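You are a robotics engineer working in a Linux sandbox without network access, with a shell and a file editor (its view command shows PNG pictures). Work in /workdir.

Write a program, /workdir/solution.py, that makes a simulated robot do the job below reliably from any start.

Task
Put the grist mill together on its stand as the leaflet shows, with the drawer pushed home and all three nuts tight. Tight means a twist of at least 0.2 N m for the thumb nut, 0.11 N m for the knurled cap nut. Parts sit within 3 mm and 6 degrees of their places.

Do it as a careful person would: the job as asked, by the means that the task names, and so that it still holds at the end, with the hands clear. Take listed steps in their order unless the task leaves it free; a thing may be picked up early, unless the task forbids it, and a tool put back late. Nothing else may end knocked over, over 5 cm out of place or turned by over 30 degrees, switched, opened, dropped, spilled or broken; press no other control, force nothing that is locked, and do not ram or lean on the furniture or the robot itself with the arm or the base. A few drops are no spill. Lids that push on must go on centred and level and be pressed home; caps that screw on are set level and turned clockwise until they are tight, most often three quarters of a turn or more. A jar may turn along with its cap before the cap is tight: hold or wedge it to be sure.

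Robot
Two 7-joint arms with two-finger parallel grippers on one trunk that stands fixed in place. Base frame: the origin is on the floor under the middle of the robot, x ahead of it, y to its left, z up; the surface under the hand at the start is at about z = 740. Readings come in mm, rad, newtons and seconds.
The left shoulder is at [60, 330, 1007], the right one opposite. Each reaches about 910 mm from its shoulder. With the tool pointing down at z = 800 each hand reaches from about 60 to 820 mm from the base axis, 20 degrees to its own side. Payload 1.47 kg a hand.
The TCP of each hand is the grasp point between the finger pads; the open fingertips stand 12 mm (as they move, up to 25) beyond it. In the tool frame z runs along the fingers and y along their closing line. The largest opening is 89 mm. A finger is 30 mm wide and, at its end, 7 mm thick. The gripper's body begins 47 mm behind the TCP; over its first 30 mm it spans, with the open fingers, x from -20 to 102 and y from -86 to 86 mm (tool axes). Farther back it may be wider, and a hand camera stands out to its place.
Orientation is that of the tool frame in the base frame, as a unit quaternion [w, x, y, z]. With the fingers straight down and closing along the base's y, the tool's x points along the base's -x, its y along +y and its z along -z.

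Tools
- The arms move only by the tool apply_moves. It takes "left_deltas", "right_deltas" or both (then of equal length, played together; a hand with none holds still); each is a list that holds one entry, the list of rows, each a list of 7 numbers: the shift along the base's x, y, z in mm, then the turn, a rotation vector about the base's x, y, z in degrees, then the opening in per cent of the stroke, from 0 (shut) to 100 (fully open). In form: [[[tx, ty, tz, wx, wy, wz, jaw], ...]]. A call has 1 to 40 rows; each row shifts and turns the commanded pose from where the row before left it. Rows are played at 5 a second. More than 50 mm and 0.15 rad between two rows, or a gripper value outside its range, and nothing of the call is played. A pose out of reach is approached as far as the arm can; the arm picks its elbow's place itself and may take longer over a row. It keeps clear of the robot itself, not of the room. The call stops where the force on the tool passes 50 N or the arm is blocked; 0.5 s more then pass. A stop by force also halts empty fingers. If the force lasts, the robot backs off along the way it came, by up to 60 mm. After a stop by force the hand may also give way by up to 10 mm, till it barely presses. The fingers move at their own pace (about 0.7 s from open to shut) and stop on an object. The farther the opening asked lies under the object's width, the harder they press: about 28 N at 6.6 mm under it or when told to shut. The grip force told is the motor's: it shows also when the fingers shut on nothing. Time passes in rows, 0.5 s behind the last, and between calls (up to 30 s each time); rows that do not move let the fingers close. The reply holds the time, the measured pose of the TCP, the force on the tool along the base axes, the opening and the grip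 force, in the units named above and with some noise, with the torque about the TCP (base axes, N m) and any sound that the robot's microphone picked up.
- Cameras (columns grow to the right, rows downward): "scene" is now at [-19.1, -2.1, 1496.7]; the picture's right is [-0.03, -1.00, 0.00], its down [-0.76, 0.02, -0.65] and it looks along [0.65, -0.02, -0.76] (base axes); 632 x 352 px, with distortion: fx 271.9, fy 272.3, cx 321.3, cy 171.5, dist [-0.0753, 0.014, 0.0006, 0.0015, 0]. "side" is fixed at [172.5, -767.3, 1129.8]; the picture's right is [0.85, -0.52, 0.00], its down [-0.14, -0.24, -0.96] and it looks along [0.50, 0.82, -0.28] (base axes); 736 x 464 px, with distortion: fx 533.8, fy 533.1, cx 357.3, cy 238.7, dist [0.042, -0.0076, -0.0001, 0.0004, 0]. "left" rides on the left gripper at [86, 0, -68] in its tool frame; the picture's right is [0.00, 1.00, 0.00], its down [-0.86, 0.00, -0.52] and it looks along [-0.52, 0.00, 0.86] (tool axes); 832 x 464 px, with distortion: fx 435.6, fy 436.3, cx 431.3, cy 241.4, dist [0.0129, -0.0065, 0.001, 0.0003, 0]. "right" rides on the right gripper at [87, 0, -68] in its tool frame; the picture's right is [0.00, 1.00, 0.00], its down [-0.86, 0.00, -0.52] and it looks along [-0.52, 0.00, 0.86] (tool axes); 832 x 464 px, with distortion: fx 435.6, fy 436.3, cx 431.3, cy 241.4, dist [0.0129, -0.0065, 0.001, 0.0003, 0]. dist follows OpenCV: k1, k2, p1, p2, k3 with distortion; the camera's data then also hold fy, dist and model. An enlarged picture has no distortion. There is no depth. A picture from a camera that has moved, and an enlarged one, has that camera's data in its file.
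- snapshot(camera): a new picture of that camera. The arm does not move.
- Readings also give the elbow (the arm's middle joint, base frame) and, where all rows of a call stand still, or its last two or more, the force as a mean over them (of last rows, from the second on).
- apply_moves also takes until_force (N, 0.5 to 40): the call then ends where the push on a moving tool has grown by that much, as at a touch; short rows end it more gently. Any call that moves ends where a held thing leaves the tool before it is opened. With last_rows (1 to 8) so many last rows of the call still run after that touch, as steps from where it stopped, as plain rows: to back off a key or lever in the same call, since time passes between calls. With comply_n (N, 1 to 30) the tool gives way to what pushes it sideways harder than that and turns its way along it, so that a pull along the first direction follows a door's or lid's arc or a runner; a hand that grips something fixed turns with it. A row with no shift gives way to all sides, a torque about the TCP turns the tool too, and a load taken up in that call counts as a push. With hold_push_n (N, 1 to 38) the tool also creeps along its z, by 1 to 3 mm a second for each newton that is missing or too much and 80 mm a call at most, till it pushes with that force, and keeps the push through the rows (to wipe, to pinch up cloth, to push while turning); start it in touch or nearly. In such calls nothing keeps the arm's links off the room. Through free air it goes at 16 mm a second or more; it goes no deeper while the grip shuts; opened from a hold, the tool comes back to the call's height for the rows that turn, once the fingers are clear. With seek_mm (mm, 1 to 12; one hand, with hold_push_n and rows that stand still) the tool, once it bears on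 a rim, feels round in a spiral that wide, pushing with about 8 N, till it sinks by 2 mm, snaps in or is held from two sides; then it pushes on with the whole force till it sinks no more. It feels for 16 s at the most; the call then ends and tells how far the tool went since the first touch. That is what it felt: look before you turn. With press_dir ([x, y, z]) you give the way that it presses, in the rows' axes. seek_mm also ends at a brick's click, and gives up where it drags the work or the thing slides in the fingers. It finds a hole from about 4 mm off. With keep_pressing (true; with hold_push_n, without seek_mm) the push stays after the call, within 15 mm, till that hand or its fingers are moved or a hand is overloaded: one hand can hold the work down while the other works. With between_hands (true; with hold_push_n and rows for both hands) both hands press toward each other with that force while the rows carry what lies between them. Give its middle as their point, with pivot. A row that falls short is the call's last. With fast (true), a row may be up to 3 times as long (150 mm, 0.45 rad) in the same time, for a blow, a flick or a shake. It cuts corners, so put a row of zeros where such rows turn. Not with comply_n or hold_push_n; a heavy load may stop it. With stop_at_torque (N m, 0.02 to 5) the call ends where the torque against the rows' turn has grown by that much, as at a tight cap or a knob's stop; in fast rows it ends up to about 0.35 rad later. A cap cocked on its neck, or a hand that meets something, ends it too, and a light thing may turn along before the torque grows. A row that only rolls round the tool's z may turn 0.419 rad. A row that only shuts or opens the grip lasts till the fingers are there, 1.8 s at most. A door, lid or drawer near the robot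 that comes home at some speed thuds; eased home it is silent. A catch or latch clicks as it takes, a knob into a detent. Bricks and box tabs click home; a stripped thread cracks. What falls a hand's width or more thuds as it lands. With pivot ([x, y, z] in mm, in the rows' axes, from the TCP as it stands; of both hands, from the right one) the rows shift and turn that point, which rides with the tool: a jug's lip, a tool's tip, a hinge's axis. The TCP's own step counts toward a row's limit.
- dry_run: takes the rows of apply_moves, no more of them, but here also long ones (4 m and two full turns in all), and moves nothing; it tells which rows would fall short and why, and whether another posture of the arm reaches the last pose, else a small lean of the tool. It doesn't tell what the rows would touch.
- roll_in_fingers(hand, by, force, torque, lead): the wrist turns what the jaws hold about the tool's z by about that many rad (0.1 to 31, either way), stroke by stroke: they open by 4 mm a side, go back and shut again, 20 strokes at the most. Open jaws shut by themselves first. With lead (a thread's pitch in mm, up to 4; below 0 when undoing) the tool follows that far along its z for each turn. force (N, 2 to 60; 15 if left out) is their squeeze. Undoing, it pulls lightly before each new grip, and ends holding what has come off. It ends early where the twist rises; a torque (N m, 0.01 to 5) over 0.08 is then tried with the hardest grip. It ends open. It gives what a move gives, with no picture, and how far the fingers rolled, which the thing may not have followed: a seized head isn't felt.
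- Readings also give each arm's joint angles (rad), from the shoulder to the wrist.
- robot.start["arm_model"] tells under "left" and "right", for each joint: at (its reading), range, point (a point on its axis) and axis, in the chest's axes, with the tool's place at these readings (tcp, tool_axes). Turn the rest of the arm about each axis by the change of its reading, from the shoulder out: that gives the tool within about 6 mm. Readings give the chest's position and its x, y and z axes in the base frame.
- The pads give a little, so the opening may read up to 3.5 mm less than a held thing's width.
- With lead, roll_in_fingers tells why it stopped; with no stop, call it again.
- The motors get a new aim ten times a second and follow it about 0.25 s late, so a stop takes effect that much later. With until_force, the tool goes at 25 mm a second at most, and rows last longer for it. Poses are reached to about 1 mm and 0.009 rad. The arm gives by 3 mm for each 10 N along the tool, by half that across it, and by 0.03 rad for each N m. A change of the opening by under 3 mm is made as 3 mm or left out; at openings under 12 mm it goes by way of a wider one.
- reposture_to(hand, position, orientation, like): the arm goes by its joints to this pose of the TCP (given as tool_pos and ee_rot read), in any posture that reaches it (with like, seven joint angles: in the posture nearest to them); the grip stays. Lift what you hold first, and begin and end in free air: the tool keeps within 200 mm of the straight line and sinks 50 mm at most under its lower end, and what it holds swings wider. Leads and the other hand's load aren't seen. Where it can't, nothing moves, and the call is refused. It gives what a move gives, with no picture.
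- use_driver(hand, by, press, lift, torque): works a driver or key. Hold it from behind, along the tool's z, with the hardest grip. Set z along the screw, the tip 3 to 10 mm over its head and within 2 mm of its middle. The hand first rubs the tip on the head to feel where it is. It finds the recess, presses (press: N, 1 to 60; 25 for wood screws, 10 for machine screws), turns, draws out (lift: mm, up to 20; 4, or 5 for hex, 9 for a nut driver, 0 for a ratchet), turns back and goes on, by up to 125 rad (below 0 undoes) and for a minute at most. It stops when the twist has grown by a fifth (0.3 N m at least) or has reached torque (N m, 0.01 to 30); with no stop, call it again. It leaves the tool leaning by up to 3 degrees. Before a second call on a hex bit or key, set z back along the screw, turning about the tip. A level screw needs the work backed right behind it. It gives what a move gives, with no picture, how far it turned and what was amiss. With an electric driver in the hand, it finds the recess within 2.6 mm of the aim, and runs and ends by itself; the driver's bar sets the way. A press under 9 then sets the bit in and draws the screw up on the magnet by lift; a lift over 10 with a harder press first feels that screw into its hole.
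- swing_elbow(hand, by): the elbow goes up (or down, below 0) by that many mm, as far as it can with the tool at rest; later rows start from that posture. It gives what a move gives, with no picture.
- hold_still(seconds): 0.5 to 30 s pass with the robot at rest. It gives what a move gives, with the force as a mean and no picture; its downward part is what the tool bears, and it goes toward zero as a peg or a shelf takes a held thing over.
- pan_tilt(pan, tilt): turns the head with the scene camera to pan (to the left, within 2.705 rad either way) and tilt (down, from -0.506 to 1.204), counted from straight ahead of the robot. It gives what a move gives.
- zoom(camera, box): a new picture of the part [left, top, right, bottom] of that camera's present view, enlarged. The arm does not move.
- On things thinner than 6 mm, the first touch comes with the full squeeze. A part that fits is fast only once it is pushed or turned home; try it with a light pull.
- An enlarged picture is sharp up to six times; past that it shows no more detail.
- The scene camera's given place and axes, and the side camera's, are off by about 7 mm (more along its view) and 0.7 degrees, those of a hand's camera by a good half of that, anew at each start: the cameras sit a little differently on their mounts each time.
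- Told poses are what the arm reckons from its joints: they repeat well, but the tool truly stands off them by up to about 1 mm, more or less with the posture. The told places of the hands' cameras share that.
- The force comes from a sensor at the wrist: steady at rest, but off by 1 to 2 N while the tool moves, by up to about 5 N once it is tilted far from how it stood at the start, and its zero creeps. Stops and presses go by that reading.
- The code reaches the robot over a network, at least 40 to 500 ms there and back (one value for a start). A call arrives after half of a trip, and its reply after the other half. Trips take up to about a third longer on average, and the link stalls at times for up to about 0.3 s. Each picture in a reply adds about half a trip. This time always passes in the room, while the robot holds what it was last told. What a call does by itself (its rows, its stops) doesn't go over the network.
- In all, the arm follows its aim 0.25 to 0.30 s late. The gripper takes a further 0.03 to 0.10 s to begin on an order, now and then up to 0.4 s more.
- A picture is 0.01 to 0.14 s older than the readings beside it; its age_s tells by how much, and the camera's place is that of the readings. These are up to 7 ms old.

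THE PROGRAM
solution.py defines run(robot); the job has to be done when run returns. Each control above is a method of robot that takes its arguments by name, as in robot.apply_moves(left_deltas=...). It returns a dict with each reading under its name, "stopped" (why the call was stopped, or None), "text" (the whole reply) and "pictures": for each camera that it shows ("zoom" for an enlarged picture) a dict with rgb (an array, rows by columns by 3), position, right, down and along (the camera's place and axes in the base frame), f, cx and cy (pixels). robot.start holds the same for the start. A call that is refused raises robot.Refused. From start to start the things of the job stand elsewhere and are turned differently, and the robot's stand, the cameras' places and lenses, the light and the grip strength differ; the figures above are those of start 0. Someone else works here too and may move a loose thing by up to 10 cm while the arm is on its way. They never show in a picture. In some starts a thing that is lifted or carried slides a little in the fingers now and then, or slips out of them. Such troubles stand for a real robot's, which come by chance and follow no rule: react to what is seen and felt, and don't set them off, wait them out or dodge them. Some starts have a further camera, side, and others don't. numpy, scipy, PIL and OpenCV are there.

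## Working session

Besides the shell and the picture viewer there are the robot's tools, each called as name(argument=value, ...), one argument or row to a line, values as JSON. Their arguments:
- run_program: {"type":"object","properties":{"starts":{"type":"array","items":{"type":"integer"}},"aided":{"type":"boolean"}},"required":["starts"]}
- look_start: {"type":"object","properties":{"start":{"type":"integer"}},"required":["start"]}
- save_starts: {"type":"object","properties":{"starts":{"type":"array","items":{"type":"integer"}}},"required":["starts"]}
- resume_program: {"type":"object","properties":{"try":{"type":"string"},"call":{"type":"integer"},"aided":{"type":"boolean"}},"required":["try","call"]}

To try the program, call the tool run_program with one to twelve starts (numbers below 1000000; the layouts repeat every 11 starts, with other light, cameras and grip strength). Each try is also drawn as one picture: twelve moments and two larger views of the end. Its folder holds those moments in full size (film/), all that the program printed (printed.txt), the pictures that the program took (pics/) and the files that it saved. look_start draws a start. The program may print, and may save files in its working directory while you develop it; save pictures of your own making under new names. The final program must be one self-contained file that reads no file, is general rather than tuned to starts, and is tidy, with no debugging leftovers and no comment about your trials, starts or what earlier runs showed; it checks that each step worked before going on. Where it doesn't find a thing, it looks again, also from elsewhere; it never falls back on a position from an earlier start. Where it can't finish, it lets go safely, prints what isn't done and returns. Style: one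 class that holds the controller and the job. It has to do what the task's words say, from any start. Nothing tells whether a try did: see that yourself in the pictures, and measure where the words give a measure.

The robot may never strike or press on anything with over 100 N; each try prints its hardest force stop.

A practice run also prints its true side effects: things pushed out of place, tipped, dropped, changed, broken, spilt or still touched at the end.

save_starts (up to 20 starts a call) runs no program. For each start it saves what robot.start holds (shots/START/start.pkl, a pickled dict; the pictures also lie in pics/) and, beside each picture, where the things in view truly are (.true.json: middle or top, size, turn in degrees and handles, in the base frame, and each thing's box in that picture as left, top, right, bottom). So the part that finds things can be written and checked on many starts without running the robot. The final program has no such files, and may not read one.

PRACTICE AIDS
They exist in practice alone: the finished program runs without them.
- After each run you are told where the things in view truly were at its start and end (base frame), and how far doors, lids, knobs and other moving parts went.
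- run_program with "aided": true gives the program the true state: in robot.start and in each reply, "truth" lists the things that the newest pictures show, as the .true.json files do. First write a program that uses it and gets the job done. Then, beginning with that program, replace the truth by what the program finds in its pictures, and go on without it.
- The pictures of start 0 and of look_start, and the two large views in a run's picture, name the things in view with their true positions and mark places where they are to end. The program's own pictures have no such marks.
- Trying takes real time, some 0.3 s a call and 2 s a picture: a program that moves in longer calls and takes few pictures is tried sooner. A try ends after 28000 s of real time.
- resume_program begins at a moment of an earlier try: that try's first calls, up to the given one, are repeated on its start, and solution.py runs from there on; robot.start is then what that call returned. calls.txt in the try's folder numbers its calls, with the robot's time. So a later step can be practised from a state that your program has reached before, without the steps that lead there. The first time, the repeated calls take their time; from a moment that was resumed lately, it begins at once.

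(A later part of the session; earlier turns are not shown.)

run_program(
  starts=[0,5],
  aided=true,
)

```text
start 0: the program ran to its end; ended at 1889 s after 643 calls; force stops 0; side effects: none; picture: runs/017_start0/film.png
truly, at the start (base frame, mm): grits drawer middle [565.0, 263.0, 760.0], turned -160.0 degrees; sieve ring middle [719.0, 437.0, 745.0], turned 85.0 degrees; brass bush middle [494.0, -316.0, 748.0], turned -40.0 degrees; brass bush middle [771.0, -146.0, 748.0], turned 152.0 degrees; mill spindle middle [731.0, -345.0, 816.0], turned -84.0 degrees; cone burr middle [553.0, -319.0, 751.0], turned 148.0 degrees; feed worm middle [481.0, -74.0, 752.0], turned 128.0 degrees; burr housing middle [681.0, 130.0, 758.0], turned 6.0 degrees; ring burr middle [455.0, 190.0, 751.0], turned 8.0 degrees; enamel hopper middle [693.0, 264.0, 763.0], turned 86.0 degrees; spacer sleeve middle [720.0, -236.0, 790.0], turned -84.0 degrees; spacer sleeve middle [725.0, -286.0, 790.0], turned -84.0 degrees; bridge bar middle [671.0, -301.0, 760.0], turned -84.0 degrees; mill crank middle [469.0, 83.0, 759.0], turned 79.0 degrees; thumb nut middle [537.0, -88.0, 746.0], turned -12.0 degrees; thumb nut middle [879.0, -284.0, 746.0], turned 175.0 degrees
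truly, at the end (base frame, mm): grits drawer middle [615.0, -29.0, 766.0], turned -90.0 degrees; sieve ring middle [628.0, -30.0, 803.0], turned 176.0 degrees; brass bush middle [628.0, -30.0, 806.0], turned 170.0 degrees; brass bush middle [628.0, -30.0, 898.0], turned 74.0 degrees; mill spindle middle [628.0, -30.0, 867.0], turned 75.0 degrees; cone burr middle [627.0, -30.0, 829.0], turned 16.0 degrees; feed worm middle [628.0, -30.0, 852.0], turned -104.0 degrees; burr housing middle [629.0, -30.0, 816.0], turned -90.0 degrees; ring burr middle [628.0, -30.0, 832.0], turned 90.0 degrees; enamel hopper middle [629.0, -30.0, 857.0], turned 89.0 degrees; spacer sleeve middle [628.0, 37.0, 848.0], turned 141.0 degrees; spacer sleeve middle [628.0, -96.0, 848.0], turned 60.0 degrees; bridge bar middle [628.0, -30.0, 894.0], turned 90.0 degrees; mill crank middle [659.0, -48.0, 934.0], turned -30.0 degrees; thumb nut middle [628.0, 36.0, 904.0], turned 12.0 degrees; thumb nut middle [628.0, -96.0, 904.0], turned 78.0 degrees
#640 The mill is put together.
calls 640 cpu 59

start 5: the program ran to its end; ended at 532 s after 311 calls; force stops 0; side effects: none; picture: runs/017_start5/film.png
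truly, at the start (base frame, mm): grits drawer middle [572.0, 393.0, 760.0], turned -104.0 degrees; sieve ring middle [538.0, 5.0, 745.0], turned 71.0 degrees; brass bush middle [562.0, -194.0, 748.0], turned 157.0 degrees; brass bush middle [371.0, -124.0, 748.0], turned 71.0 degrees; mill spindle middle [788.0, -314.0, 816.0], turned -72.0 degrees; cone burr middle [542.0, -131.0, 751.0], turned 129.0 degrees; feed worm middle [630.0, -169.0, 752.0], turned 111.0 degrees; burr housing middle [697.0, 242.0, 758.0], turned 163.0 degrees; ring burr middle [550.0, 126.0, 751.0], turned 26.0 degrees; enamel hopper middle [748.0, 446.0, 763.0], turned -146.0 degrees; spacer sleeve middle [754.0, -209.0, 790.0], turned -72.0 degrees; spacer sleeve middle [769.0, -257.0, 790.0], turned -72.0 degrees; bridge bar middle [719.0, -284.0, 760.0], turned -72.0 degrees; mill crank middle [845.0, 25.0, 759.0], turned 15.0 degrees; thumb nut middle [679.0, -125.0, 746.0], turned -86.0 degrees; thumb nut middle [502.0, -249.0, 746.0], turned -48.0 degrees
truly, at the end (base frame, mm): grits drawer middle [569.0, 301.0, 763.0], turned -99.0 degrees; sieve ring middle [400.0, -1.0, 745.0], turned 71.0 degrees; brass bush middle [562.0, -194.0, 748.0], turned 157.0 degrees; brass bush middle [371.0, -124.0, 748.0], turned 71.0 degrees; mill spindle middle [788.0, -314.0, 816.0], turned -72.0 degrees; cone burr middle [542.0, -131.0, 751.0], turned 129.0 degrees; feed worm middle [630.0, -169.0, 752.0], turned 111.0 degrees; burr housing middle [697.0, 242.0, 758.0], turned 163.0 degrees; ring burr middle [550.0, 126.0, 751.0], turned 26.0 degrees; enamel hopper middle [748.0, 446.0, 763.0], turned -146.0 degrees; spacer sleeve middle [754.0, -209.0, 790.0], turned -72.0 degrees;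 spacer sleeve middle [769.0, -257.0, 790.0], turned -72.0 degrees; bridge bar middle [719.0, -284.0, 760.0], turned -72.0 degrees; mill crank middle [501.0, 250.0, 759.0], turned -2.0 degrees; thumb nut middle [679.0, -125.0, 746.0], turned -86.0 degrees; thumb nut middle [502.0, -249.0, 746.0], turned -48.0 degrees
#120 fit the drawer: the part slipped out of the fingers
#156 fit the drawer: the part isn't found
#197 fit the drawer: the part isn't where it was
#232 fit the drawer: the part isn't found
#273 fit the drawer: the part isn't where it was
#308 fit the drawer: the part isn't found
#308 giving up on: fit the drawer
#311 Not done: fit the drawer, push the drawer home, fit the sieve ring, fit the lower bush, fit the spindle, fit the cone burr, fit the feed worm, fit the burr housing, fit the ring burr, fit the hopper, fit the left sleeve, fit the right sleeve, fit the bridge bar, fit the left thumb nut, tighten the left thumb nut, fit the right thumb nut, tighten the right thumb nut, fit the upper bush, fit the crank, fit the cap nut, tighten the cap nut, turn the crank to its place.
calls 311 cpu 140
```

View /workdir/runs/017_start5/film.png

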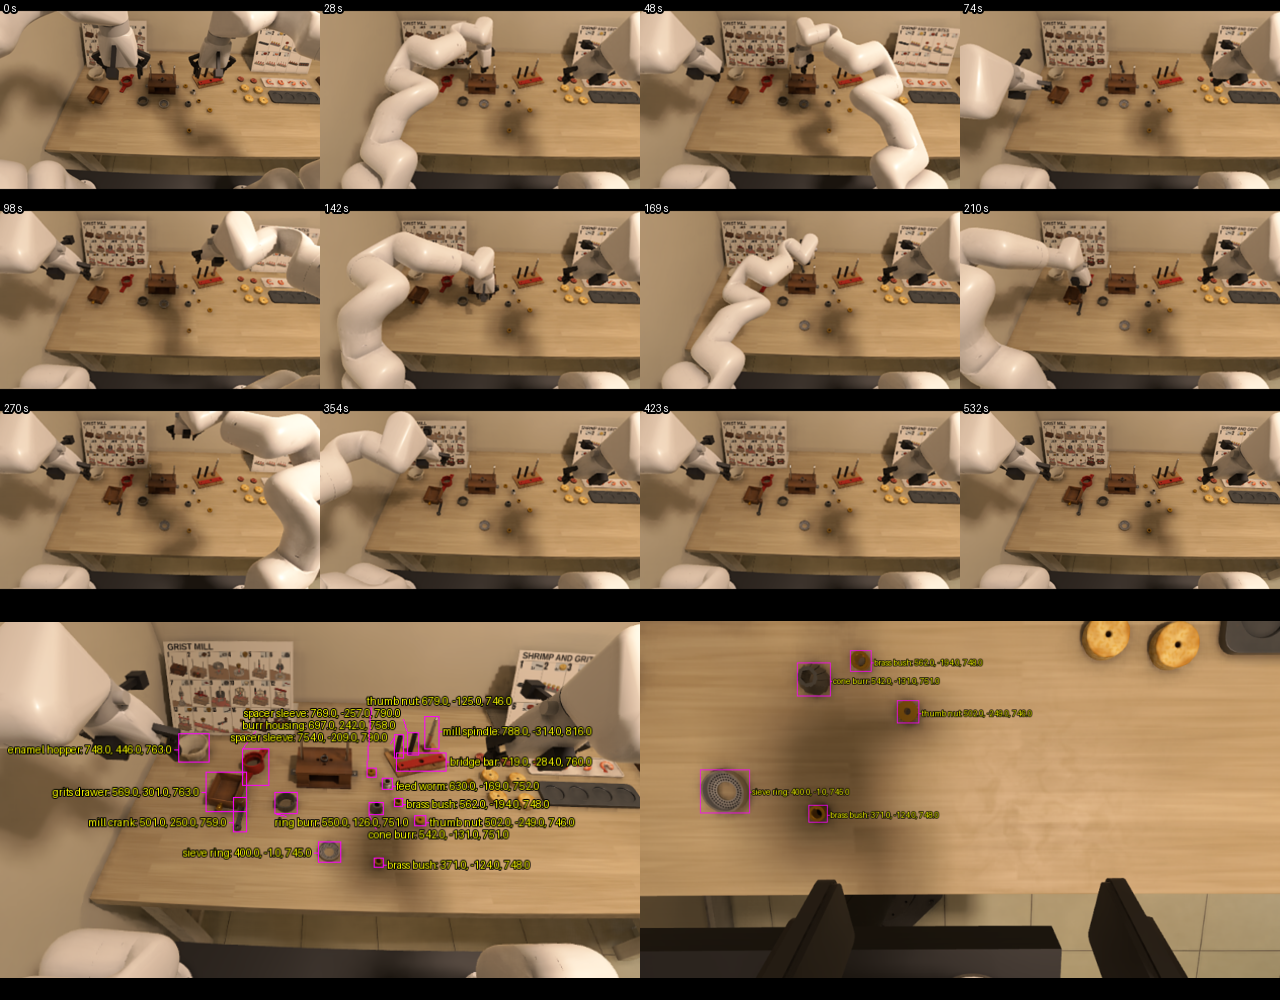

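```bash
cd /workdir; sed -n '/==== fit the drawer/,$p' runs/017_start5/log.txt | grep -v '^#[0-9]* look' | cut -c1-420 | head -110
```

```text
==== fit the drawer (call 74)
#75 t127 repos r  -> [ 399.6 -330.2 1090. ] w88.7 F[0.1, 0.5, -0.4] j7 0.00 
#76 t128 apply l[0. 0. 0. 0. 0. 0.]  -> [ 401.2  329.6 1090. ] w70.0 F[-0.1, -0.2, 0.1] j7 0.01 
#77 t132 repos l  -> [538.    6.4 823.4] w70.0 F[0.3, -0.1, 0.2] j7 -2.54 
    fit sieve 0.81 d [ 0.  -0.1  0. ] r[-0. -0. -0.]
#80 t134 apply l[  0.8  -0.8 -10.    0.    0.    0. ]  -> [538.3   5.7 813.3] w70.0 F[0.1, -0.1, 0.2] j7 -2.54 
#81 t136 apply l[  0.   0. -50.   0.   0.   0.] until_f=6 -> [538.2   5.8 763. ] w70.0 F[0.1, -0.2, 0.1] j7 -2.53 
#82 t138 apply l[0. 0. 0. 0. 0. 0.]  -> [538.2   5.7 763.5] w54.7 F[0.1, -0.2, 0.2] j7 -2.53 
    fit sieve 0.73 d [0.4 0.  0. ] r[-0. -0. -0.]
#85 t142 apply l[ 0.  0. 60.  0.  0.  0.] until_f=12 -> [538.7   5.8 823. ] w54.7 F[0.2, -0.2, -0.5] j7 -2.53 
== fetched sieve left lean 0 cost 0.0
#86 t144 repos l  -> [399.9   0.3 826.4] w54.7 F[0.2, -0.5, -0.5] j7 -2.40 
#87 t147 apply l[  0.  -0. -67.   0.   0.   0.] until_f=5 -> [400.5  -0.9 763.2] w54.7 F[0.1, 0.0, 0.1] j7 -2.40 stopped in row 4 (left hand): TOUCH
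#88 t148 apply l[0. 0. 0. 0. 0. 0.]  -> [400.9   0.3 763.5] w62.1 F[0.2, -0.2, -0.1] j7 -2.40 
#89 t149 apply l[ 0.  0. 12.  0.  0.  0.] until_f=8 -> [400.3  -0.4 775.5] w62.1 F[0.1, -0.2, -0.1] j7 -2.40 
#90 t150 apply l[0. 0. 0. 0. 0. 0.]  -> [400.3  -0.4 775.5] w70.0 F[0.0, -0.1, -0.1] j7 -2.40 
#91 t153 apply l[ 0.  0. 48.  0.  0.  0.] until_f=8 -> [400.2  -0.3 823.1] w70.0 F[0.3, -0.2, -0.1] j7 -2.39 
#92 t161 apply l[0. 0. 0. 0. 0. 0.]  -> [400.2  -0.3 823.1] w36.7 F[0.3, -0.1, -0.1] j7 -2.39 
#93 t166 repos l  -> [696.4  62.9 980.6] w36.7 F[0.1, -0.1, 0.2] j7 0.94 
#94 t168 repos l  -> [808.4  16.8 829.4] w36.7 F[0.3, -0.1, -0.2] j7 0.88 
    fit crank 0.83 d [ 0.  -0.2  0. ] r[-0.   0.   0.1]
#97 t170 apply l[  0.1  -0.2 -10.    0.    0.    0.1]  -> [809.   16.1 821.2] w36.7 F[0.1, 0.0, -0.1] j7 0.88 
#98 t173 apply l[  0.   0. -50.   0.   0.   0.] until_f=6 -> [808.6  16.7 770.9] w36.7 F[0.2, -0.2, 0.2] j7 0.90 
#99 t174 apply l[0. 0. 0. 0. 0. 0.]  -> [808.6  15.9 770.3] w21.9 F[0.0, -0.2, 0.0] j7 0.90 
    fit crank 0.71 d [0.1 0.4 0. ] r[-0.   0.  -0.7]
#102 t178 apply l[ 0.  0. 60.  0.  0.  0.] until_f=12 -> [808.1  16.6 829.4] w21.6 F[0.3, -0.1, -1.0] j7 0.88 
== fetched crank left lean -30 cost 11.8
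#103 t180 repos l  -> [694.9  62.6 980.2] w21.6 F[0.4, -0.4, -0.7] j7 0.94 
#104 t183 repos l  -> [464.  251.2 833. ] w21.6 F[0.4, -0.3, -0.7] j7 1.65 
#105 t186 apply l[  0.  -0. -67.   0.   0.   0.] until_f=5 -> [463.8 250.  770.1] w21.2 F[-0.1, -0.1, 0.3] j7 2.24 stopped in row 4 (left hand): TOUCH
#106 t187 apply l[0. 0. 0. 0. 0. 0.]  -> [463.8 250.9 769.9] w27.5 F[0.2, -0.2, 0.2] j7 2.24 
#107 t188 apply l[ 0.  0. 12.  0.  0.  0.] until_f=8 -> [464.2 251.1 782. ] w27.5 F[0.0, 0.0, -0.1] j7 2.14 
#108 t190 apply l[0. 0. 0. 0. 0. 0.]  -> [464.5 250.3 782.1] w35.5 F[0.1, -0.1, 0.0] j7 2.14 
#109 t192 apply l[ 0.  0. 48.  0.  0.  0.] until_f=8 -> [463.5 251.4 829.2] w35.5 F[0.2, -0.3, -0.1] j7 1.69 
#110 t193 apply l[0. 0. 0. 0. 0. 0.]  -> [463.6 251.4 829.3] w16.8 F[0.1, -0.1, 0.0] j7 1.69 
#111 t196 repos l  -> [566.7 436.7 844.7] w16.8 F[0.0, -0.2, 0.0] j7 -0.45 
    fit drawer 0.57 d [-0.2  0.3 -0. ] r[0.  0.  0.1]
#114 t199 apply l[  1.   -0.5 -10.   -0.    0.    0.1]  -> [567.2 435.6 834.9] w16.8 F[-0.2, -0.7, -0.3] j7 -0.45 
#115 t201 apply l[  0.   0. -50.   0.   0.   0.] until_f=6 -> [567.6 435.6 784.7] w16.8 F[0.0, -0.1, 0.1] j7 -0.44 
#116 t202 apply l[0. 0. 0. 0. 0. 0.]  -> [567.6 435.7 784.7] w4.1 F[0.0, 0.1, 0.3] j7 -0.45 
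    fit drawer 0.67 d [0.  0.2 0. ] r[-0.  -0.   0.3]
#119 t206 apply l[ 0.  0. 60.  0.  0.  0.] until_f=12 -> [567.5 435.7 845.2] w4.1 F[0.3, -0.1, -0.9] j7 -0.45 
== fetched drawer left lean 0 cost 1.5
#120 t208 repos l  -> [541.6 240.7 860.9] w0.0 F[-0.2, 2.1, -0.7] j7 0.08 stopped (left hand): the held thing left the tool; the commanded pose is now the measured one
PRINT fit the drawer: the part slipped out of the fingers
#121 t210 apply l[0. 0. 0. 0. 0. 0.]  -> [539.4 220.8 864.4] w8.0 F[0.0, -0.1, 0.1] j7 0.08 
#122 t212 apply l[ 0.  0. 20.  0.  0.  0.] until_f=15 -> [542.4 234.6 883.7] w8.0 F[0.1, -0.2, -0.1] j7 0.08 
#123 t212 apply r[0. 0. 0. 0. 0. 0.]  -> [ 400.2 -329.8 1089.5] w88.7 F[-0.6, 0.5, -0.5] j7 0.00 
#124 t214 apply l[0. 0. 0. 0. 0. 0.]  -> [542.3 234.3 883.4] w88.7 F[0.1, -0.1, -0.2] j7 0.08 
#125 t216 repos l  -> [ 361.2  120.2 1067.6] w88.7 F[0.4, -0.3, -0.2] j7 0.99 
#128 t219 repos l  -> [ 361.4  320.4 1067.7] w88.7 F[0.2, -0.4, -0.1] j7 0.06 
#131 t223 repos l  -> [ 531.6  219.8 1067.6] w88.7 F[0.2, 0.0, 0.1] j7 0.41 
#134 t225 repos l  -> [ 711.3  321.6 1067.8] w88.7 F[0.2, 0.0, 0.6] j7 0.02 
#137 t228 repos l  -> [ 711.   119.9 1067.2] w88.7 F[0.3, -0.3, -0.5] j7 0.48 
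#140 t230 apply r[0. 0. 0. 0. 0. 0.]  -> [ 400.2 -329.6 1089.6] w88.7 F[-0.5, 0.5, -0.5] j7 0.01 
#141 t233 repos l  -> [ 400.3  330.  1090. ] w88.7 F[0.1, -0.1, 0.1] j7 0.00 
#142 t235 repos r  -> [ 361.6  -79.7 1067.2] w88.7 F[-0.6, 0.3, -0.6] j7 1.10 
#145 t238 repos r  -> [ 362.  -279.6 1067.2] w88.7 F[-0.2, 0.6, -0.6] j7 0.29 
#148 t241 repos r  -> [ 532.3 -179.7 1067.5] w88.7 F[-0.4, 0.4, -0.3] j7 0.55 
#151 t244 repos r  -> [ 711.5 -278.7 1067.7] w88.7 F[-0.5, 0.5, -0.8] j7 0.13 
#154 t248 repos r  -> [ 711.9  -80.6 1067.4] w88.7 F[-0.6, 0.4, -0.3] j7 0.55 
== survey 19s cpu; stand [677.6  20.  798. ] r[0. 0. 0.]; sieve [400.2   0.4 740. ] r[-0.  -0.  -0.3] 0.53, bush [ 561.9 -193.6  740. ] r[ 0.   0.  -2.6] 0.57, bush [ 370.8 -123.6  740. ] r[ 0.   0.  -8.9] 0.59, spindle [ 787.4 -314.   748. ] r[-0.  -0.  19.2] 0.67, cone [ 541.9 -130.6  740. ] r[ 0.  -0.   0.9] 0.58, worm [ 629.7 -168.3  740. ] r[-0.  -0.  -1.8] 0.52, housing [696.4 242.7 740. ] r[ -0.   -0.  163.2] 
PRINT fit the drawer: the part isn't found
#157 t270 apply l[0. 0. 0. 0. 0. 0.]  -> [ 400.4  330.  1090. ] w88.7 F[0.1, -0.3, 0.0] j7 0.00 
#158 t271 apply r[0. 0. 0. 0. 0. 0.]  -> [ 711.7  -80.2 1068. ] w88.7 F[-0.4, 0.5, -0.6] j7 0.55 
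#159 t272 apply l[0. 0. 0. 0. 0. 0.]  -> [ 400.4  330.  1090. ] w88.7 F[0.1, -0.3, -0.1] j7 0.00 
#160 t274 repos r  -> [ 400.2 -330.4 1090.1] w88.7 F[-0.4, 0.6, -0.4] j7 0.00 
#161 t277 repos l  -> [ 387.3  120.6 1067.4] w88.7 F[0.2, -0.2, 0.1] j7 0.93 
#164 t280 repos l  -> [ 387.1  320.7 1067.5] w88.7 F[0.2, -0.3, 0.0] j7 0.06 
#167 t284 repos l  -> [ 556.3  221.  1067.7] w88.7 F[0.2, -0.2, -0.1] j7 0.40 
#170 t288 repos l  -> [ 736.5  319.8 1068.4] w88.7 F[0.0, 0.0, -0.2] j7 0.03 
#173 t291 repos l  -> [ 736.6  120.6 1068.6] w88.7 F[0.1, -0.3, 0.0] j7 0.46 
#176 t293 apply r[0. 0. 0. 0. 0. 0.]  -> [ 400.  -329.9 1089.9] w88.7 F[-0.8, 0.5, -0.6] j7 0.00 
#177 t295 repos l  -> [ 400.2  331.  1090.4] w88.7 F[0.2, -0.2, 0.0] j7 0.00 
#178 t298 repos r  -> [ 386.8  -80.9 1067.7] w88.7 F[-0.6, 0.5, -0.6] j7 1.05 
#181 t301 repos r  -> [ 386.1 -282.  1067.2] w88.7 F[-0.5, 0.3, -0.6] j7 0.26 
#184 t304 repos r  -> [ 557.7 -180.6 1067.1] w88.7 F[-0.6, 0.6, -0.7] j7 0.53 
#187 t308 repos r  -> [ 735.8 -279.3 1068. ] w88.7 F[-0.6, 0.2, -0.4] j7 0.12 
#190 t310 repos r  -> [ 736.   -78.  1067.6] w88.7 F[-0.4, 0.5, -0.5] j7 0.53 
== survey 19s cpu; stand [677.6  20.  798. ] r[0. 0. 0.]; drawer [565.6 303.1 740. ] r[  0.    0.  174.6] 0.30, sieve [400.3  -0.4 740. ] r[ 0.  -0.  -0.5] 0.51, bush [ 561.8 -193.4  740. ] r[ 0.   0.  -3.6] 0.64, bush [ 371.  -123.4  740. ] r[-0.  0. -8.] 0.61, spindle [ 787.4 -314.1  748. ] r[ 0. -0. 20.] 0.65, cone [ 542.  -130.8  740. ] r[ 0.  -0.  -0.6] 0.59, worm [ 629.6 -168.2  740. ] r[-0.   0.  -2.2] 0.52, h
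#193 t335 repos r  -> [ 400.1 -329.7 1090.3] w88.7 F[-0.6, 0.2, -0.6] j7 0.00 
#194 t337 apply l[0. 0. 0. 0. 0. 0.]  -> [ 400.2  330.9 1090.3] w16.8 F[-0.1, -0.1, -0.1] j7 -0.00 
#195 t339 repos l  -> [594.8 341.9 844.9] w16.8 F[-0.5, -0.2, -0.3] j7 -0.13 
    fit drawer 0.29 d [-0.4 -0.5 -0. ] r[ 0.  -0.   0.3]
PRINT fit the drawer: the part isn't where it was
#198 t341 apply l[0. 0. 0. 0. 0. 0.]  -> [594.7 342.1 845.1] w24.8 F[-0.1, -0.1, -0.1] j7 -0.13 
#199 t342 apply r[0. 0. 0. 0. 0. 0.]  -> [ 400.1 -329.7 1090.3] w88.7 F[-0.8, 0.2, -0.6] j7 0.00 
#200 t343 apply l[0. 0. 0. 0. 0. 0.]  -> [594.7 342.  845.1] w88.4 F[-0.1, -0.2, 0.0] j7 -0.13 
#201 t346 repos l  -> [ 336.7  120.6 1027.5] w88.4 F[0.1, -0.1, 0.1] j7 1.12 
#204 t350 repos l  -> [ 336.6  320.2 1067.7] w88.4 F[0.1, -0.3, 0.1] j7 0.07 
#207 t354 repos l  -> [ 506.2  220.6 1067.4] w88.4 F[0.1, -0.3, 0.0] j7 0.43 
#210 t357 repos l  -> [ 685.7  319.7 1068. ] w88.4 F[0.1, -0.2, 0.1] j7 0.02 
#213 t360 repos l  -> [ 687.2  120.5 1068.4] w88.4 F[-0.1, -0.2, 0.0] j7 0.53 
#216 t362 apply r[0. 0. 0. 0. 0. 0.]  -> [ 400.4 -329.9 1090.4] w88.7 F[-0.6, 0.3, -0.2] j7 0.00 
#217 t364 repos l  -> [ 400.2  330.9 1090.2] w88.4 F[0.3, -0.2, 0.1] j7 -0.00 
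#218 t367 repos r  -> [ 337.1  -79.5 1067.1] w88.7 F[-0.3, 0.1, -0.3] j7 1.15 
#221 t370 repos r  -> [ 336.9 -280.  1067.9] w88.7 F[-0.1, 0.5, -0.3] j7 0.33 
#224 t373 repos r  -> [ 506.  -180.5 1068. ] w88.7 F[-0.3, 0.2, -0.3] j7 0.58 
#227 t376 repos r  -> [ 686.3 -280.7 1067.5] w88.7 F[0.1, 0.3, 0.2] j7 0.13 
#230 t378 repos r  -> [ 686.1  -80.3 1067.1] w88.7 F[0.0, 0.1, -0.4] j7 0.60 
== survey 17s cpu; stand [677.6  20.  798. ] r[0. 0. 0.]; sieve [400.   -0.5 740. ] r[-0.  -0.  -0.9] 0.57, bush [ 561.8 -193.7  740. ] r[ 0.  -0.  -2.2] 0.58, bush [ 371.1 -123.7  740. ] r[ 0.   0.  -8.2] 0.60, spindle [ 787.4 -314.1  748. ] r[-0.  -0.  15.6] 0.62, cone [ 541.9 -130.8  740. ] r[ 0.  -0.   0.2] 0.59, worm [ 629.8 -168.2  740. ] r[-0.  -0.   0.6] 0.52, housing [696.4 242.7 740. ] r[ -0.   -0.  163.2] 
PRINT fit the drawer: the part isn't found
#233 t400 apply l[0. 0. 0. 0. 0. 0.]  -> [ 400.1  330.4 1090.2] w88.4 F[-0.1, -0.2, 0.0] j7 0.00 
#234 t401 apply r[0. 0. 0. 0. 0. 0.]  -> [ 686.5  -80.6 1067.4] w88.7 F[0.0, -0.1, 0.0] j7 0.60 
#235 t402 apply l[0. 0. 0. 0. 0. 0.]  -> [ 400.1  330.4 1090.2] w88.4 F[-0.1, -0.3, 0.1] j7 0.00 
#236 t404 repos r  -> [ 399.5 -330.2 1090.1] w88.7 F[-0.3, 0.3, -0.1] j7 0.01 
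#237 t406 repos l  -> [ 361.8  120.4 1067.4] w88.4 F[0.0, -0.1, 0.2] j7 0.99 
#240 t409 repos l  -> [ 361.5  320.9 1067.7] w88.4 F[-0.1, -0.2, 0.2] j7 0.06 
#243 t412 repos l  -> [ 531.9  219.7 1067.5] w88.4 F[-0.1, 0.0, 0.2] j7 0.41 
#246 t415 repos l  -> [ 711.9  320.7 1067.4] w88.4 F[0.3, -0.3, 0.3] j7 0.02 
```

```bash
cd /workdir; ls -la --time-style=full-iso runs/017_start0 | awk '{print $7,$9}' | sort | sed -n '1,4p;$p'; ls -la --time-style=full-iso runs/017_start5 | awk '{print $7,$9}' | sort | sed -n '1,4p;$p'; ls -la --time-style=full-iso solution.py; du -sh runs/017*; grep -v '^#[0-9]* look' runs/017_start0/log.txt | grep -E '====|fit |TRUTH|TEXT|roll|hold_pu|fetched|stop_at' | cut -c1-200 | sed -n '1,260p'
```

```text
 
00:00:00.000000000 calls.txt
00:00:00.000000000 film.png
20:10:27.455980470 solution.py
20:45:12.039920977 .
 
00:00:00.000000000 calls.txt
00:00:00.000000000 film.png
20:10:27.827844800 ..
20:19:45.115865169 .
-rw-r--r-- 1 agent agent 83980 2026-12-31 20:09:24.974579944 +0000 solution.py
54M	runs/017_start0
42M	runs/017_start5
==== fit the drawer (call 85)
    fit worm 0.82 d [ 0.4 -0.3  0. ] r[-0.  -0.   1.9]
    fit worm 0.80 d [-0.3 -0.2  0. ] r[0.  0.  0.2]
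    fit worm 0.80 d [0.2 0.1 0. ] r[-0. -0. -0.]
== fetched worm left lean 0 cost 0.0
    fit housing 0.68 d [-0.2  0.3  0. ] r[ 0.  0. -0.]
    fit housing 0.68 d [0.1 0.  0. ] r[ 0.   0.  -0.1]
== fetched housing left lean 0 cost 0.0
    fit nut 0.86 d [-0.5 -0.2  0. ] r[ 0.  0. -0.]
    fit nut 0.85 d [-0. -0.  0.] r[-0. -0. -0.]
== fetched nut left lean 10 cost 1.8
    fit crank 0.72 d [-0.5 -0.3  0. ] r[-0. -0.  0.]
    fit crank 0.62 d [-0.1 -0.1  0. ] r[ 0.   0.  -0.4]
== fetched crank left lean 0 cost 0.0
    fit drawer 0.65 d [ 0.1 -0.5 -0. ] r[-0.  -0.  -0.5]
    fit drawer 0.51 d [-1.1 -0.5 -0. ] r[-0.  -0.  -1.5]
== fetched drawer left lean 0 cost 1.5
    TRUTH held grits drawer [-0.84  0.17  0.06] yaw -89.0 tilt 0
    fit drawer 0.61 d [ 0.5  0.7 -0.3] r[ 0.4 -0.2  0.5]
    fit drawer 0.67 d [ 0.9  0.4 -0.8] r[-0.1 -0.3  0.7]
    fit stand 0.00 d [0. 0. 0.] r[0. 0. 0.]
==== push the drawer home (call 176)
==== fit the sieve ring (call 182)
    fit sieve 0.80 d [0.5 0.  0. ] r[-0. -0. -0.]
    fit sieve 0.64 d [0. 0. 0.] r[-0. -0. -0.]
== fetched sieve left lean 0 cost 5.6
    TRUTH held sieve ring [-1.11 -0.92  0.35] yaw 176.0 tilt 0
    fit sieve 0.64 d [ 0.  -0.   0.1] r[ 0.4 -0.2  0. ]
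    fit sieve 0.74 d [-0.6 -1.   1.1] r[ 0.   0.1 -0. ]
    fit stand 0.89 d [-0.2  0.3 -0. ] r[-0. -0. -0.]
    fit sieve 0.72 d [0.1 0.1 0. ] r[ 0. -0.  0.]
==== fit the lower bush (call 205)
    fit bush 0.86 d [-0.5  0.   0. ] r[ 0.  0. -0.]
    fit bush 0.78 d [-0.  0. -0.] r[-0.  0.  0.]
== fetched bush right lean 0 cost 0.4
    TRUTH held brass bush [-0.05  0.13  0.1 ] yaw -127.0 tilt 1
    fit bush 0.80 d [0. 0. 0.] r[ 0.1  0.  -0. ]
    fit bush 0.82 d [ 0.2  0.4 -0.3] r[ 0.7 -0.3  0. ]
    fit stand 0.85 d [-0.1 -0.  -0. ] r[-0.  0.  0.]
    fit bush 0.77 d [-0.   0.1  0. ] r[ 0. -0. -0.]
==== fit the spindle (call 228)
    fit spindle 0.76 d [-0.3  0.  -0. ] r[-0.  -0.   5.9]
    fit spindle 0.87 d [-0.1  0.1 -0. ] r[-0.  -0.   1.9]
== fetched spindle right lean 0 cost 0.0
    TRUTH held mill spindle [-0.17 -0.52 -0.1 ] yaw -90.0 tilt 0
    fit spindle 0.71 d [0.3 0.1 0. ] r[-0.  -0.2  0.2]
    fit spindle 0.63 d [-1.1 -2.1 -1.1] r[-2.4  1.3  0.1]
    fit stand 0.83 d [-0.3  0.1 -0. ] r[ 0. -0.  0.]
    fit spindle 0.72 d [ 0.   0.1 -0. ] r[ 0.  -0.  -1.3]
==== fit the cone burr (call 252)
    fit cone 0.66 d [-0.1 -0.1  0. ] r[-0.  -0.  -1.5]
    fit cone 0.73 d [-0.  -0.1 -0. ] r[ 0.  -0.   0.5]
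== fetched cone right lean -48 cost 4.4
    TRUTH held cone burr [-0.99 -0.79 -0.6 ] yaw -151.0 tilt 0
    fit cone 0.61 d [-0.  -0.1  0. ] r[-0.  -0.1 -0. ]
    fit cone 0.60 d [-0.  -0.2 -0.8] r[-0.   0.1  0. ]
    fit stand 0.69 d [0.1 0.4 0. ] r[0.  0.  0.1]
    fit cone 0.51 d [-0.2 -0.4  0. ] r[-0.  -0.   0.4]
==== fit the feed worm (call 275)
    fit worm 0.68 d [ 0.4 -0.1 -0. ] r[-0.   0.   0.2]
    fit worm 0.55 d [ 0.1 -0.   0. ] r[-0.   0.   0.2]
== fetched worm left lean -48 cost 4.4
    TRUTH held feed worm [-0.22 -0.21  0.01] yaw 77.0 tilt 0
    fit worm 0.72 d [0. 0. 0.] r[ 0.1 -0.1 -0. ]
    fit worm 0.79 d [1.1 0.  0.8] r[ 0.2 -2.9 -0. ]
    fit stand 0.69 d [-0.8 -0.3 -0. ] r[-0.  -0.  -0.1]
#294 t630 apply l[0. 0. 0. 0. 0. 0.] hold_pu=10,seek_mm=3,press_d=[0, 0, -1] -> [618.6 -30.  869.9] w25.9 F[0.0, 0.4, 1.2] j7 1.92 stopped in row 3 (left hand): it sank and bears again, or is held fro
     TEXT ['the left tool went since the first touch: [-1.9, 0.9, -24.7]']
    fit worm 0.77 d [0.1 0.1 0. ] r[-0.  -0.  -1.8]
==== fit the burr housing (call 300)
    fit housing 0.81 d [ 0.2 -0.   0. ] r[-0. -0.  0.]
    fit housing 0.55 d [ 0.1 -0.1  0. ] r[ 0.  -0.   0.2]
== fetched housing right lean -55 cost 6.1
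    TRUTH held burr housing [-1.37 -0.13  0.69] yaw -90.0 tilt 0
    fit housing 0.76 d [-0.   0.3  0.2] r[ 0.5 -0.1  0.1]
    fit housing 0.79 d [-0.   0.2  0.8] r[ 0.2 -0.5  0. ]
    fit stand 0.66 d [ 0.4 -0.   0. ] r[ 0.  -0.  -0.1]
#319 t690 apply r[0. 0. 0. 0. 0. 0.] hold_pu=10,seek_mm=3,press_d=[0, 0, -1] -> [624.8 -28.1 849.7] w67.5 F[-0.6, -1.1, -3.1] j7 2.25 
     TEXT ['the right tool went since the first touch: [-1.2, 1.3, -80.3]']
#321 t707 apply r[0. 0. 0. 0. 0. 0.] hold_pu=10,seek_mm=3,press_d=[0, 0, -1] -> [625.2 -29.4 829.6] w67.5 F[-0.8, -2.0, 0.3] j7 2.46 stopped in row 3 (right hand): it sank and bears again, or is held 
     TEXT ['the right tool went since the first touch: [0.3, -1.0, -3.9]']
    fit housing 0.73 d [-0.1  0.3  0. ] r[0.  0.  0.1]
==== fit the ring burr (call 327)
    fit ring 0.90 d [-0.1  0.3 -0. ] r[-0.  -0.   0.4]
    fit ring 0.81 d [-0.1 -0.1 -0. ] r[ 0.  -0.  -0.3]
== fetched ring left lean -55 cost 5.3
    TRUTH held ring burr [ 0.5  -0.16 -0.54] yaw 91.0 tilt 0
    fit ring 0.84 d [-0. -0. -0.] r[-0.3  0.1  0.8]
    fit ring 0.86 d [ 0.1 -0.  -0.6] r[-0.3  0.7  0.7]
    fit stand 0.00 d [0. 0. 0.] r[0. 0. 0.]
#347 t768 apply l[0. 0. 0. 0. 0. 0.] hold_pu=10,seek_mm=3,press_d=[0, 0, -1] -> [621.2 -29.1 858.5] w57.0 F[0.1, 0.6, 0.3] j7 2.22 stopped in row 3 (left hand): it sank and bears again, or is held fro
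     TEXT ['the left tool went since the first touch: [-0.4, 0.8, -10.2]']
    fit ring 0.95 d [ 0.   0.2 -0. ] r[ 0.  -0.  -0.4]
==== fit the hopper (call 353)
    fit hopper 0.92 d [-0.2  0.2  0. ] r[ 0. -0. -0.]
    fit hopper 0.87 d [-0.1  0.1  0. ] r[ 0. -0. -0.]
== fetched hopper left lean -37 cost 4.6
    TRUTH held enamel hopper [-1.42 -1.04 -1.4 ] yaw 88.0 tilt 2
    fit hopper 0.52 d [-0.6 -0.1 -0.3] r[-0.   0.3 -0.1]
    fit hopper 0.84 d [-1.1 -0.1 -1.8] r[0.3 0.9 0.5]
    fit stand 0.78 d [0.5 0.1 0. ] r[0.  0.  0.1]
    fit hopper 0.92 d [0.1 0.1 0. ] r[ 0. -0. -0.]
==== fit the left sleeve (call 375)
    fit sleeve 0.94 d [ 0.  -0.4 -0. ] r[-0. -0.  0.]
    fit sleeve 0.76 d [-0.1 -0.3 -0. ] r[-0. -0.  0.]
== fetched sleeve right lean -10 cost 2.3
    TRUTH held spacer sleeve [ 0.13 -0.07 -0.22] yaw 161.0 tilt 0
    fit sleeve 0.65 d [-0.3 -0.1 -0. ] r[-0.1  0.2  0.1]
    fit sleeve 0.81 d [-1.6  1.1 -5.2] r[-1.  -1.4  0. ]
    fit stand 0.73 d [0.2 0.1 0. ] r[-0.  -0.  -0.1]
#393 t876 apply r[0. 0. 0. 0. 0. 0.] hold_pu=10,seek_mm=3,press_d=[0, 0, -1] -> [626.3  36.8 920. ] w15.7 F[-0.2, -0.9, -0.2] j7 1.19 
     TEXT ['the right tool went since the first touch: [-2.6, 0.9, -52.9]']
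    fit sleeve 0.89 d [-0.  -0.1  0. ] r[ 0. -0. -0.]
==== fit the right sleeve (call 400)
    fit sleeve 0.92 d [ 0.1  0.3 -0. ] r[-0. -0.  0.]
    fit sleeve 0.77 d [ 0.3 -0.2 -0. ] r[-0.  0.  0.]
== fetched sleeve right lean 0 cost 0.4
    TRUTH held spacer sleeve [-0.46 -0.65  0.4 ] yaw 69.0 tilt 0
    fit sleeve 0.78 d [-0.2  0.1 -0.1] r[ 0.1  0.  -0. ]
    fit sleeve 0.81 d [ 0.6  1.2 -3.2] r[-1.8  1.  -0. ]
    fit stand 0.79 d [ 0. -0. -0.] r[-0.  0.  0.]
    fit sleeve 0.92 d [-0.   0.2 -0. ] r[ 0. -0. -0.]
==== fit the bridge bar (call 422)
    fit bar 0.87 d [ 0.1  0.1 -0. ] r[0.  0.  0.1]
    fit bar 0.88 d [0.  0.1 0. ] r[-0. -0. -0.]
== fetched bar right lean 0 cost 0.4
    TRUTH held bridge bar [-0.08  0.25 -0.25] yaw 90.0 tilt 0
    fit bar 0.89 d [ 0.1 -0.  -0. ] r[0.1 0.  0. ]
    fit bar 0.90 d [ 0.1 -0.  -0. ] r[ 0.1 -0.  -0. ]
    fit stand 0.69 d [ 0.2  0.  -0. ] r[ 0.  -0.  -0.1]
    fit bar 0.86 d [ 0.1 -0.2  0. ] r[ 0.   0.  -0.1]
==== fit the left thumb nut (call 444)
    fit nut 0.78 d [-0.1 -0.1 -0. ] r[-0. -0.  0.]
    fit nut 0.85 d [ 0.1  0.2 -0. ] r[-0.  0.  0.]
== fetched nut right lean 0 cost 0.0
    TRUTH held thumb nut [-0.26 -0.02  0.19] yaw 27.0 tilt 0
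    fit nut 0.85 d [-0.   0.  -0.1] r[-0.1  0.  -0. ]
    fit nut 0.87 d [ 0.2  0.8 -0.9] r[ 0.2 -0.  -0. ]
    fit stand 0.74 d [-0.1  0.   0. ] r[-0.  -0.   0.1]
    fit nut 0.77 d [ 0.   0.2 -0. ] r[-0.  0.  0.]
==== tighten the left thumb nut (call 468)
#473 t1097 roll_ l by=14,force=15,torque=0.33,lead=1.25 -> [628.1  36.4 926.9] w38.7 F[0.4, -0.3, 0.6] j7 0.10 
     TEXT ['fingers rolled: 13.998', 'strokes: 6']
#475 t1150 roll_ l by=14,force=15,torque=0.33,lead=1.25 -> [628.3  36.3 927.9] w38.7 F[0.4, -0.2, 0.6] j7 -1.23 
     TEXT ['fingers rolled: 13.998', 'strokes: 6']
#477 t1209 roll_ l by=14,force=15,torque=0.33,lead=1.25 -> [628.4  36.3 927.8] w39.0 F[0.3, -0.1, 0.6] j7 -1.12 the twist at the wrist rose to the torque asked for
     TEXT ['fingers rolled: 10.001', 'strokes: 7']
    fit nut 0.77 d [0.4 0.1 0. ] r[-0. -0. -0.]
==== fit the right thumb nut (call 481)
    fit nut 0.78 d [ 0.3 -0.3  0. ] r[ 0. -0. -0.]
    fit nut 0.80 d [ 0.1  0.1 -0. ] r[-0. -0.  0.]
== fetched nut right lean -30 cost 2.5
    TRUTH held thumb nut [-0.13  0.07  0.5 ] yaw 93.0 tilt 0
    fit nut 0.80 d [-0.  0. -0.] r[-0.  -0.1 -0. ]
    fit nut 0.79 d [ 0.2 -0.2  1.6] r[-0.1 -0.1 -0. ]
    fit stand 0.43 d [-0.  -0.3 -0. ] r[ 0.  -0.   0.1]
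    fit nut 0.73 d [ 0.1 -0.2 -0. ] r[-0.  0.  0.]
==== tighten the right thumb nut (call 504)
#508 t1324 roll_ r by=14,force=15,torque=0.33,lead=1.25 -> [628.4 -96.1 927. ] w38.7 F[-0.2, -0.8, 1.0] j7 0.81 
     TEXT ['fingers rolled: 13.998', 'strokes: 6']
#510 t1377 roll_ r by=14,force=15,torque=0.33,lead=1.25 -> [628.5 -95.6 925.8] w38.7 F[-0.2, -0.7, 1.1] j7 2.16 
     TEXT ['fingers rolled: 13.998', 'strokes: 6']
#512 t1426 roll_ r by=14,force=15,torque=0.33,lead=1.25 -> [628.5 -95.5 928.5] w39.0 F[-0.2, -1.0, 1.0] j7 2.13 the twist at the wrist rose to the torque asked for
     TEXT ['fingers rolled: 9.582', 'strokes: 5']
    fit nut 0.78 d [0.2 0.3 0. ] r[-0. -0. -0.]
==== fit the upper bush (call 516)
    fit bush 0.82 d [0.1 0.2 0. ] r[ 0.  0. -0.]
    fit bush 0.81 d [-0.2  0.1  0. ] r[ 0.  0. -0.]
== fetched bush right lean -10 cost 1.2
    TRUTH held brass bush [-0.24  0.29  0.49] yaw 80.0 tilt 0
    fit bush 0.81 d [0. 0. 0.] r[ 0.  -0.1 -0. ]
    fit bush 0.81 d [ 0.  -0.2  0.3] r[ 0.  -0.1 -0. ]
    fit stand 0.90 d [-0.  -0.3 -0. ] r[ 0.  -0.   0.1]
    fit bush 0.91 d [ 0.1 -0.1  0. ] r[ 0. -0. -0.]
==== fit the crank (call 538)
    fit crank 0.71 d [ 0.1 -0.2  0. ] r[-0.  -0.   0.2]
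    fit crank 0.60 d [-0.1 -0.1  0. ] r[ 0.  -0.   0.1]
== fetched crank left lean 0 cost 0.0
    TRUTH held mill crank [ 0.4  -0.57  0.91] yaw 141.0 tilt 0
    fit crank 0.67 d [ 0.  -0.   0.2] r[-0.  -0.1 -0.1]
    fit crank 0.73 d [ 0.6 -0.5  1.2] r[-0.4 -0.5  0.4]
    fit stand 0.69 d [-0.2 -0.4  0. ] r[-0. -0. -0.]
#556 t1524 apply l[0. 0. 0. 0. 0. 0.] hold_pu=10,seek_mm=3,press_d=[0, 0, -1] -> [600.6  -9.4 940. ] w14.1 F[4.4, -1.2, 7.3] j7 -0.12 
     TEXT ['the left tool went since the first touch: [-4.7, 1.9, -2.3]']
    fit crank 0.52 d [-0.1 -0.2  0. ] r[ 0.  -0.  -0.6]
==== fit the cap nut (call 562)
    fit cap 0.81 d [-0.2 -0.  -0. ] r[0. 0. 0.]
    fit cap 0.83 d [-0.1 -0.1 -0. ] r[-0.  0. -0.]
== fetched cap left lean 0 cost 0.4
    fit cap 0.82 d [ 0.   0.  -0.1] r[ 0.   0.4 -0. ]
    fit cap 0.88 d [ 0.7 -0.1 -0.8] r[-0.1  0.9 -0. ]
    fit stand 0.80 d [0.2 0.1 0. ] r[-0.  0.  0.]
    fit cap 0.77 d [-0.2  0.2 -0. ] r[-0.  0.  0.]
==== tighten the cap nut (call 585)
    fit crank 0.90 d [ 0.1  0.1 -0. ] r[-2.4 -3.3  0.2]
#598 t1663 roll_ r by=14,force=15,torque=0.2,lead=1.0 -> [627.3 -30.  954. ] w32.6 F[-0.2, -0.7, 0.9] j7 0.40 
     TEXT ['fingers rolled: 13.998', 'strokes: 6']
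#600 t1715 roll_ r by=14,force=15,torque=0.2,lead=1.0 -> [627.2 -30.  955.3] w32.6 F[-0.2, -1.0, 1.3] j7 1.76 
     TEXT ['fingers rolled: 13.998', 'strokes: 6']
#602 t1776 roll_ r by=14,force=15,torque=0.2,lead=1.0 -> [625.8 -30.5 955.9] w33.3 F[-0.2, -0.8, 1.1] j7 3.06 
     TEXT ['fingers rolled: 11.537', 'strokes: 7']
#604 t1812 roll_ r by=14,force=15,torque=0.2,lead=1.0 -> [627.2 -31.5 955.4] w32.0 F[-0.2, -1.0, 0.8] j7 0.31 the twist at the wrist rose to the torque asked for
     TEXT ['fingers rolled: 3.159', 'strokes: 4']
    fit cap 0.83 d [-0.2  0.2 -0. ] r[-0. -0.  0.]
==== turn the crank to its place (call 611)
    fit crank 0.89 d [ 1.   0.5 -0. ] r[-2.7 -3.2  1.8]
#620 t1848 apply r[  0.    0.    0.    0.    0.  -86.3] stop_at=0.15 -> [628.2 -30.  956.5] w21.8 F[-0.4, -0.3, 0.9] j7 -0.11 
#621 t1853 apply r[  0.    0.    0.    0.    0.  -86.3] stop_at=0.15 -> [628.7 -30.1 956.4] w21.8 F[-0.6, -1.4, 1.0] j7 1.31 
    fit crank 0.63 d [-1.8 -0.3 -0. ] r[2.5 4.6 1.4]
#631 t1873 apply r[ 0.   0.   0.   0.   0.  -1.5] stop_at=0.15 -> [628.3 -29.9 957.4] w22.1 F[-0.6, -1.9, 1.3] j7 -0.04 
#632 t1874 apply r[ 0.   0.   0.   0.   0.  -1.5] stop_at=0.15 -> [628.2 -29.9 957.4] w22.1 F[-0.4, -1.1, 1.1] j7 -0.01 
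    fit crank 0.78 d [ 0.6 -0.1 -0. ] r[ 0.5  0.9 -0.1]
```

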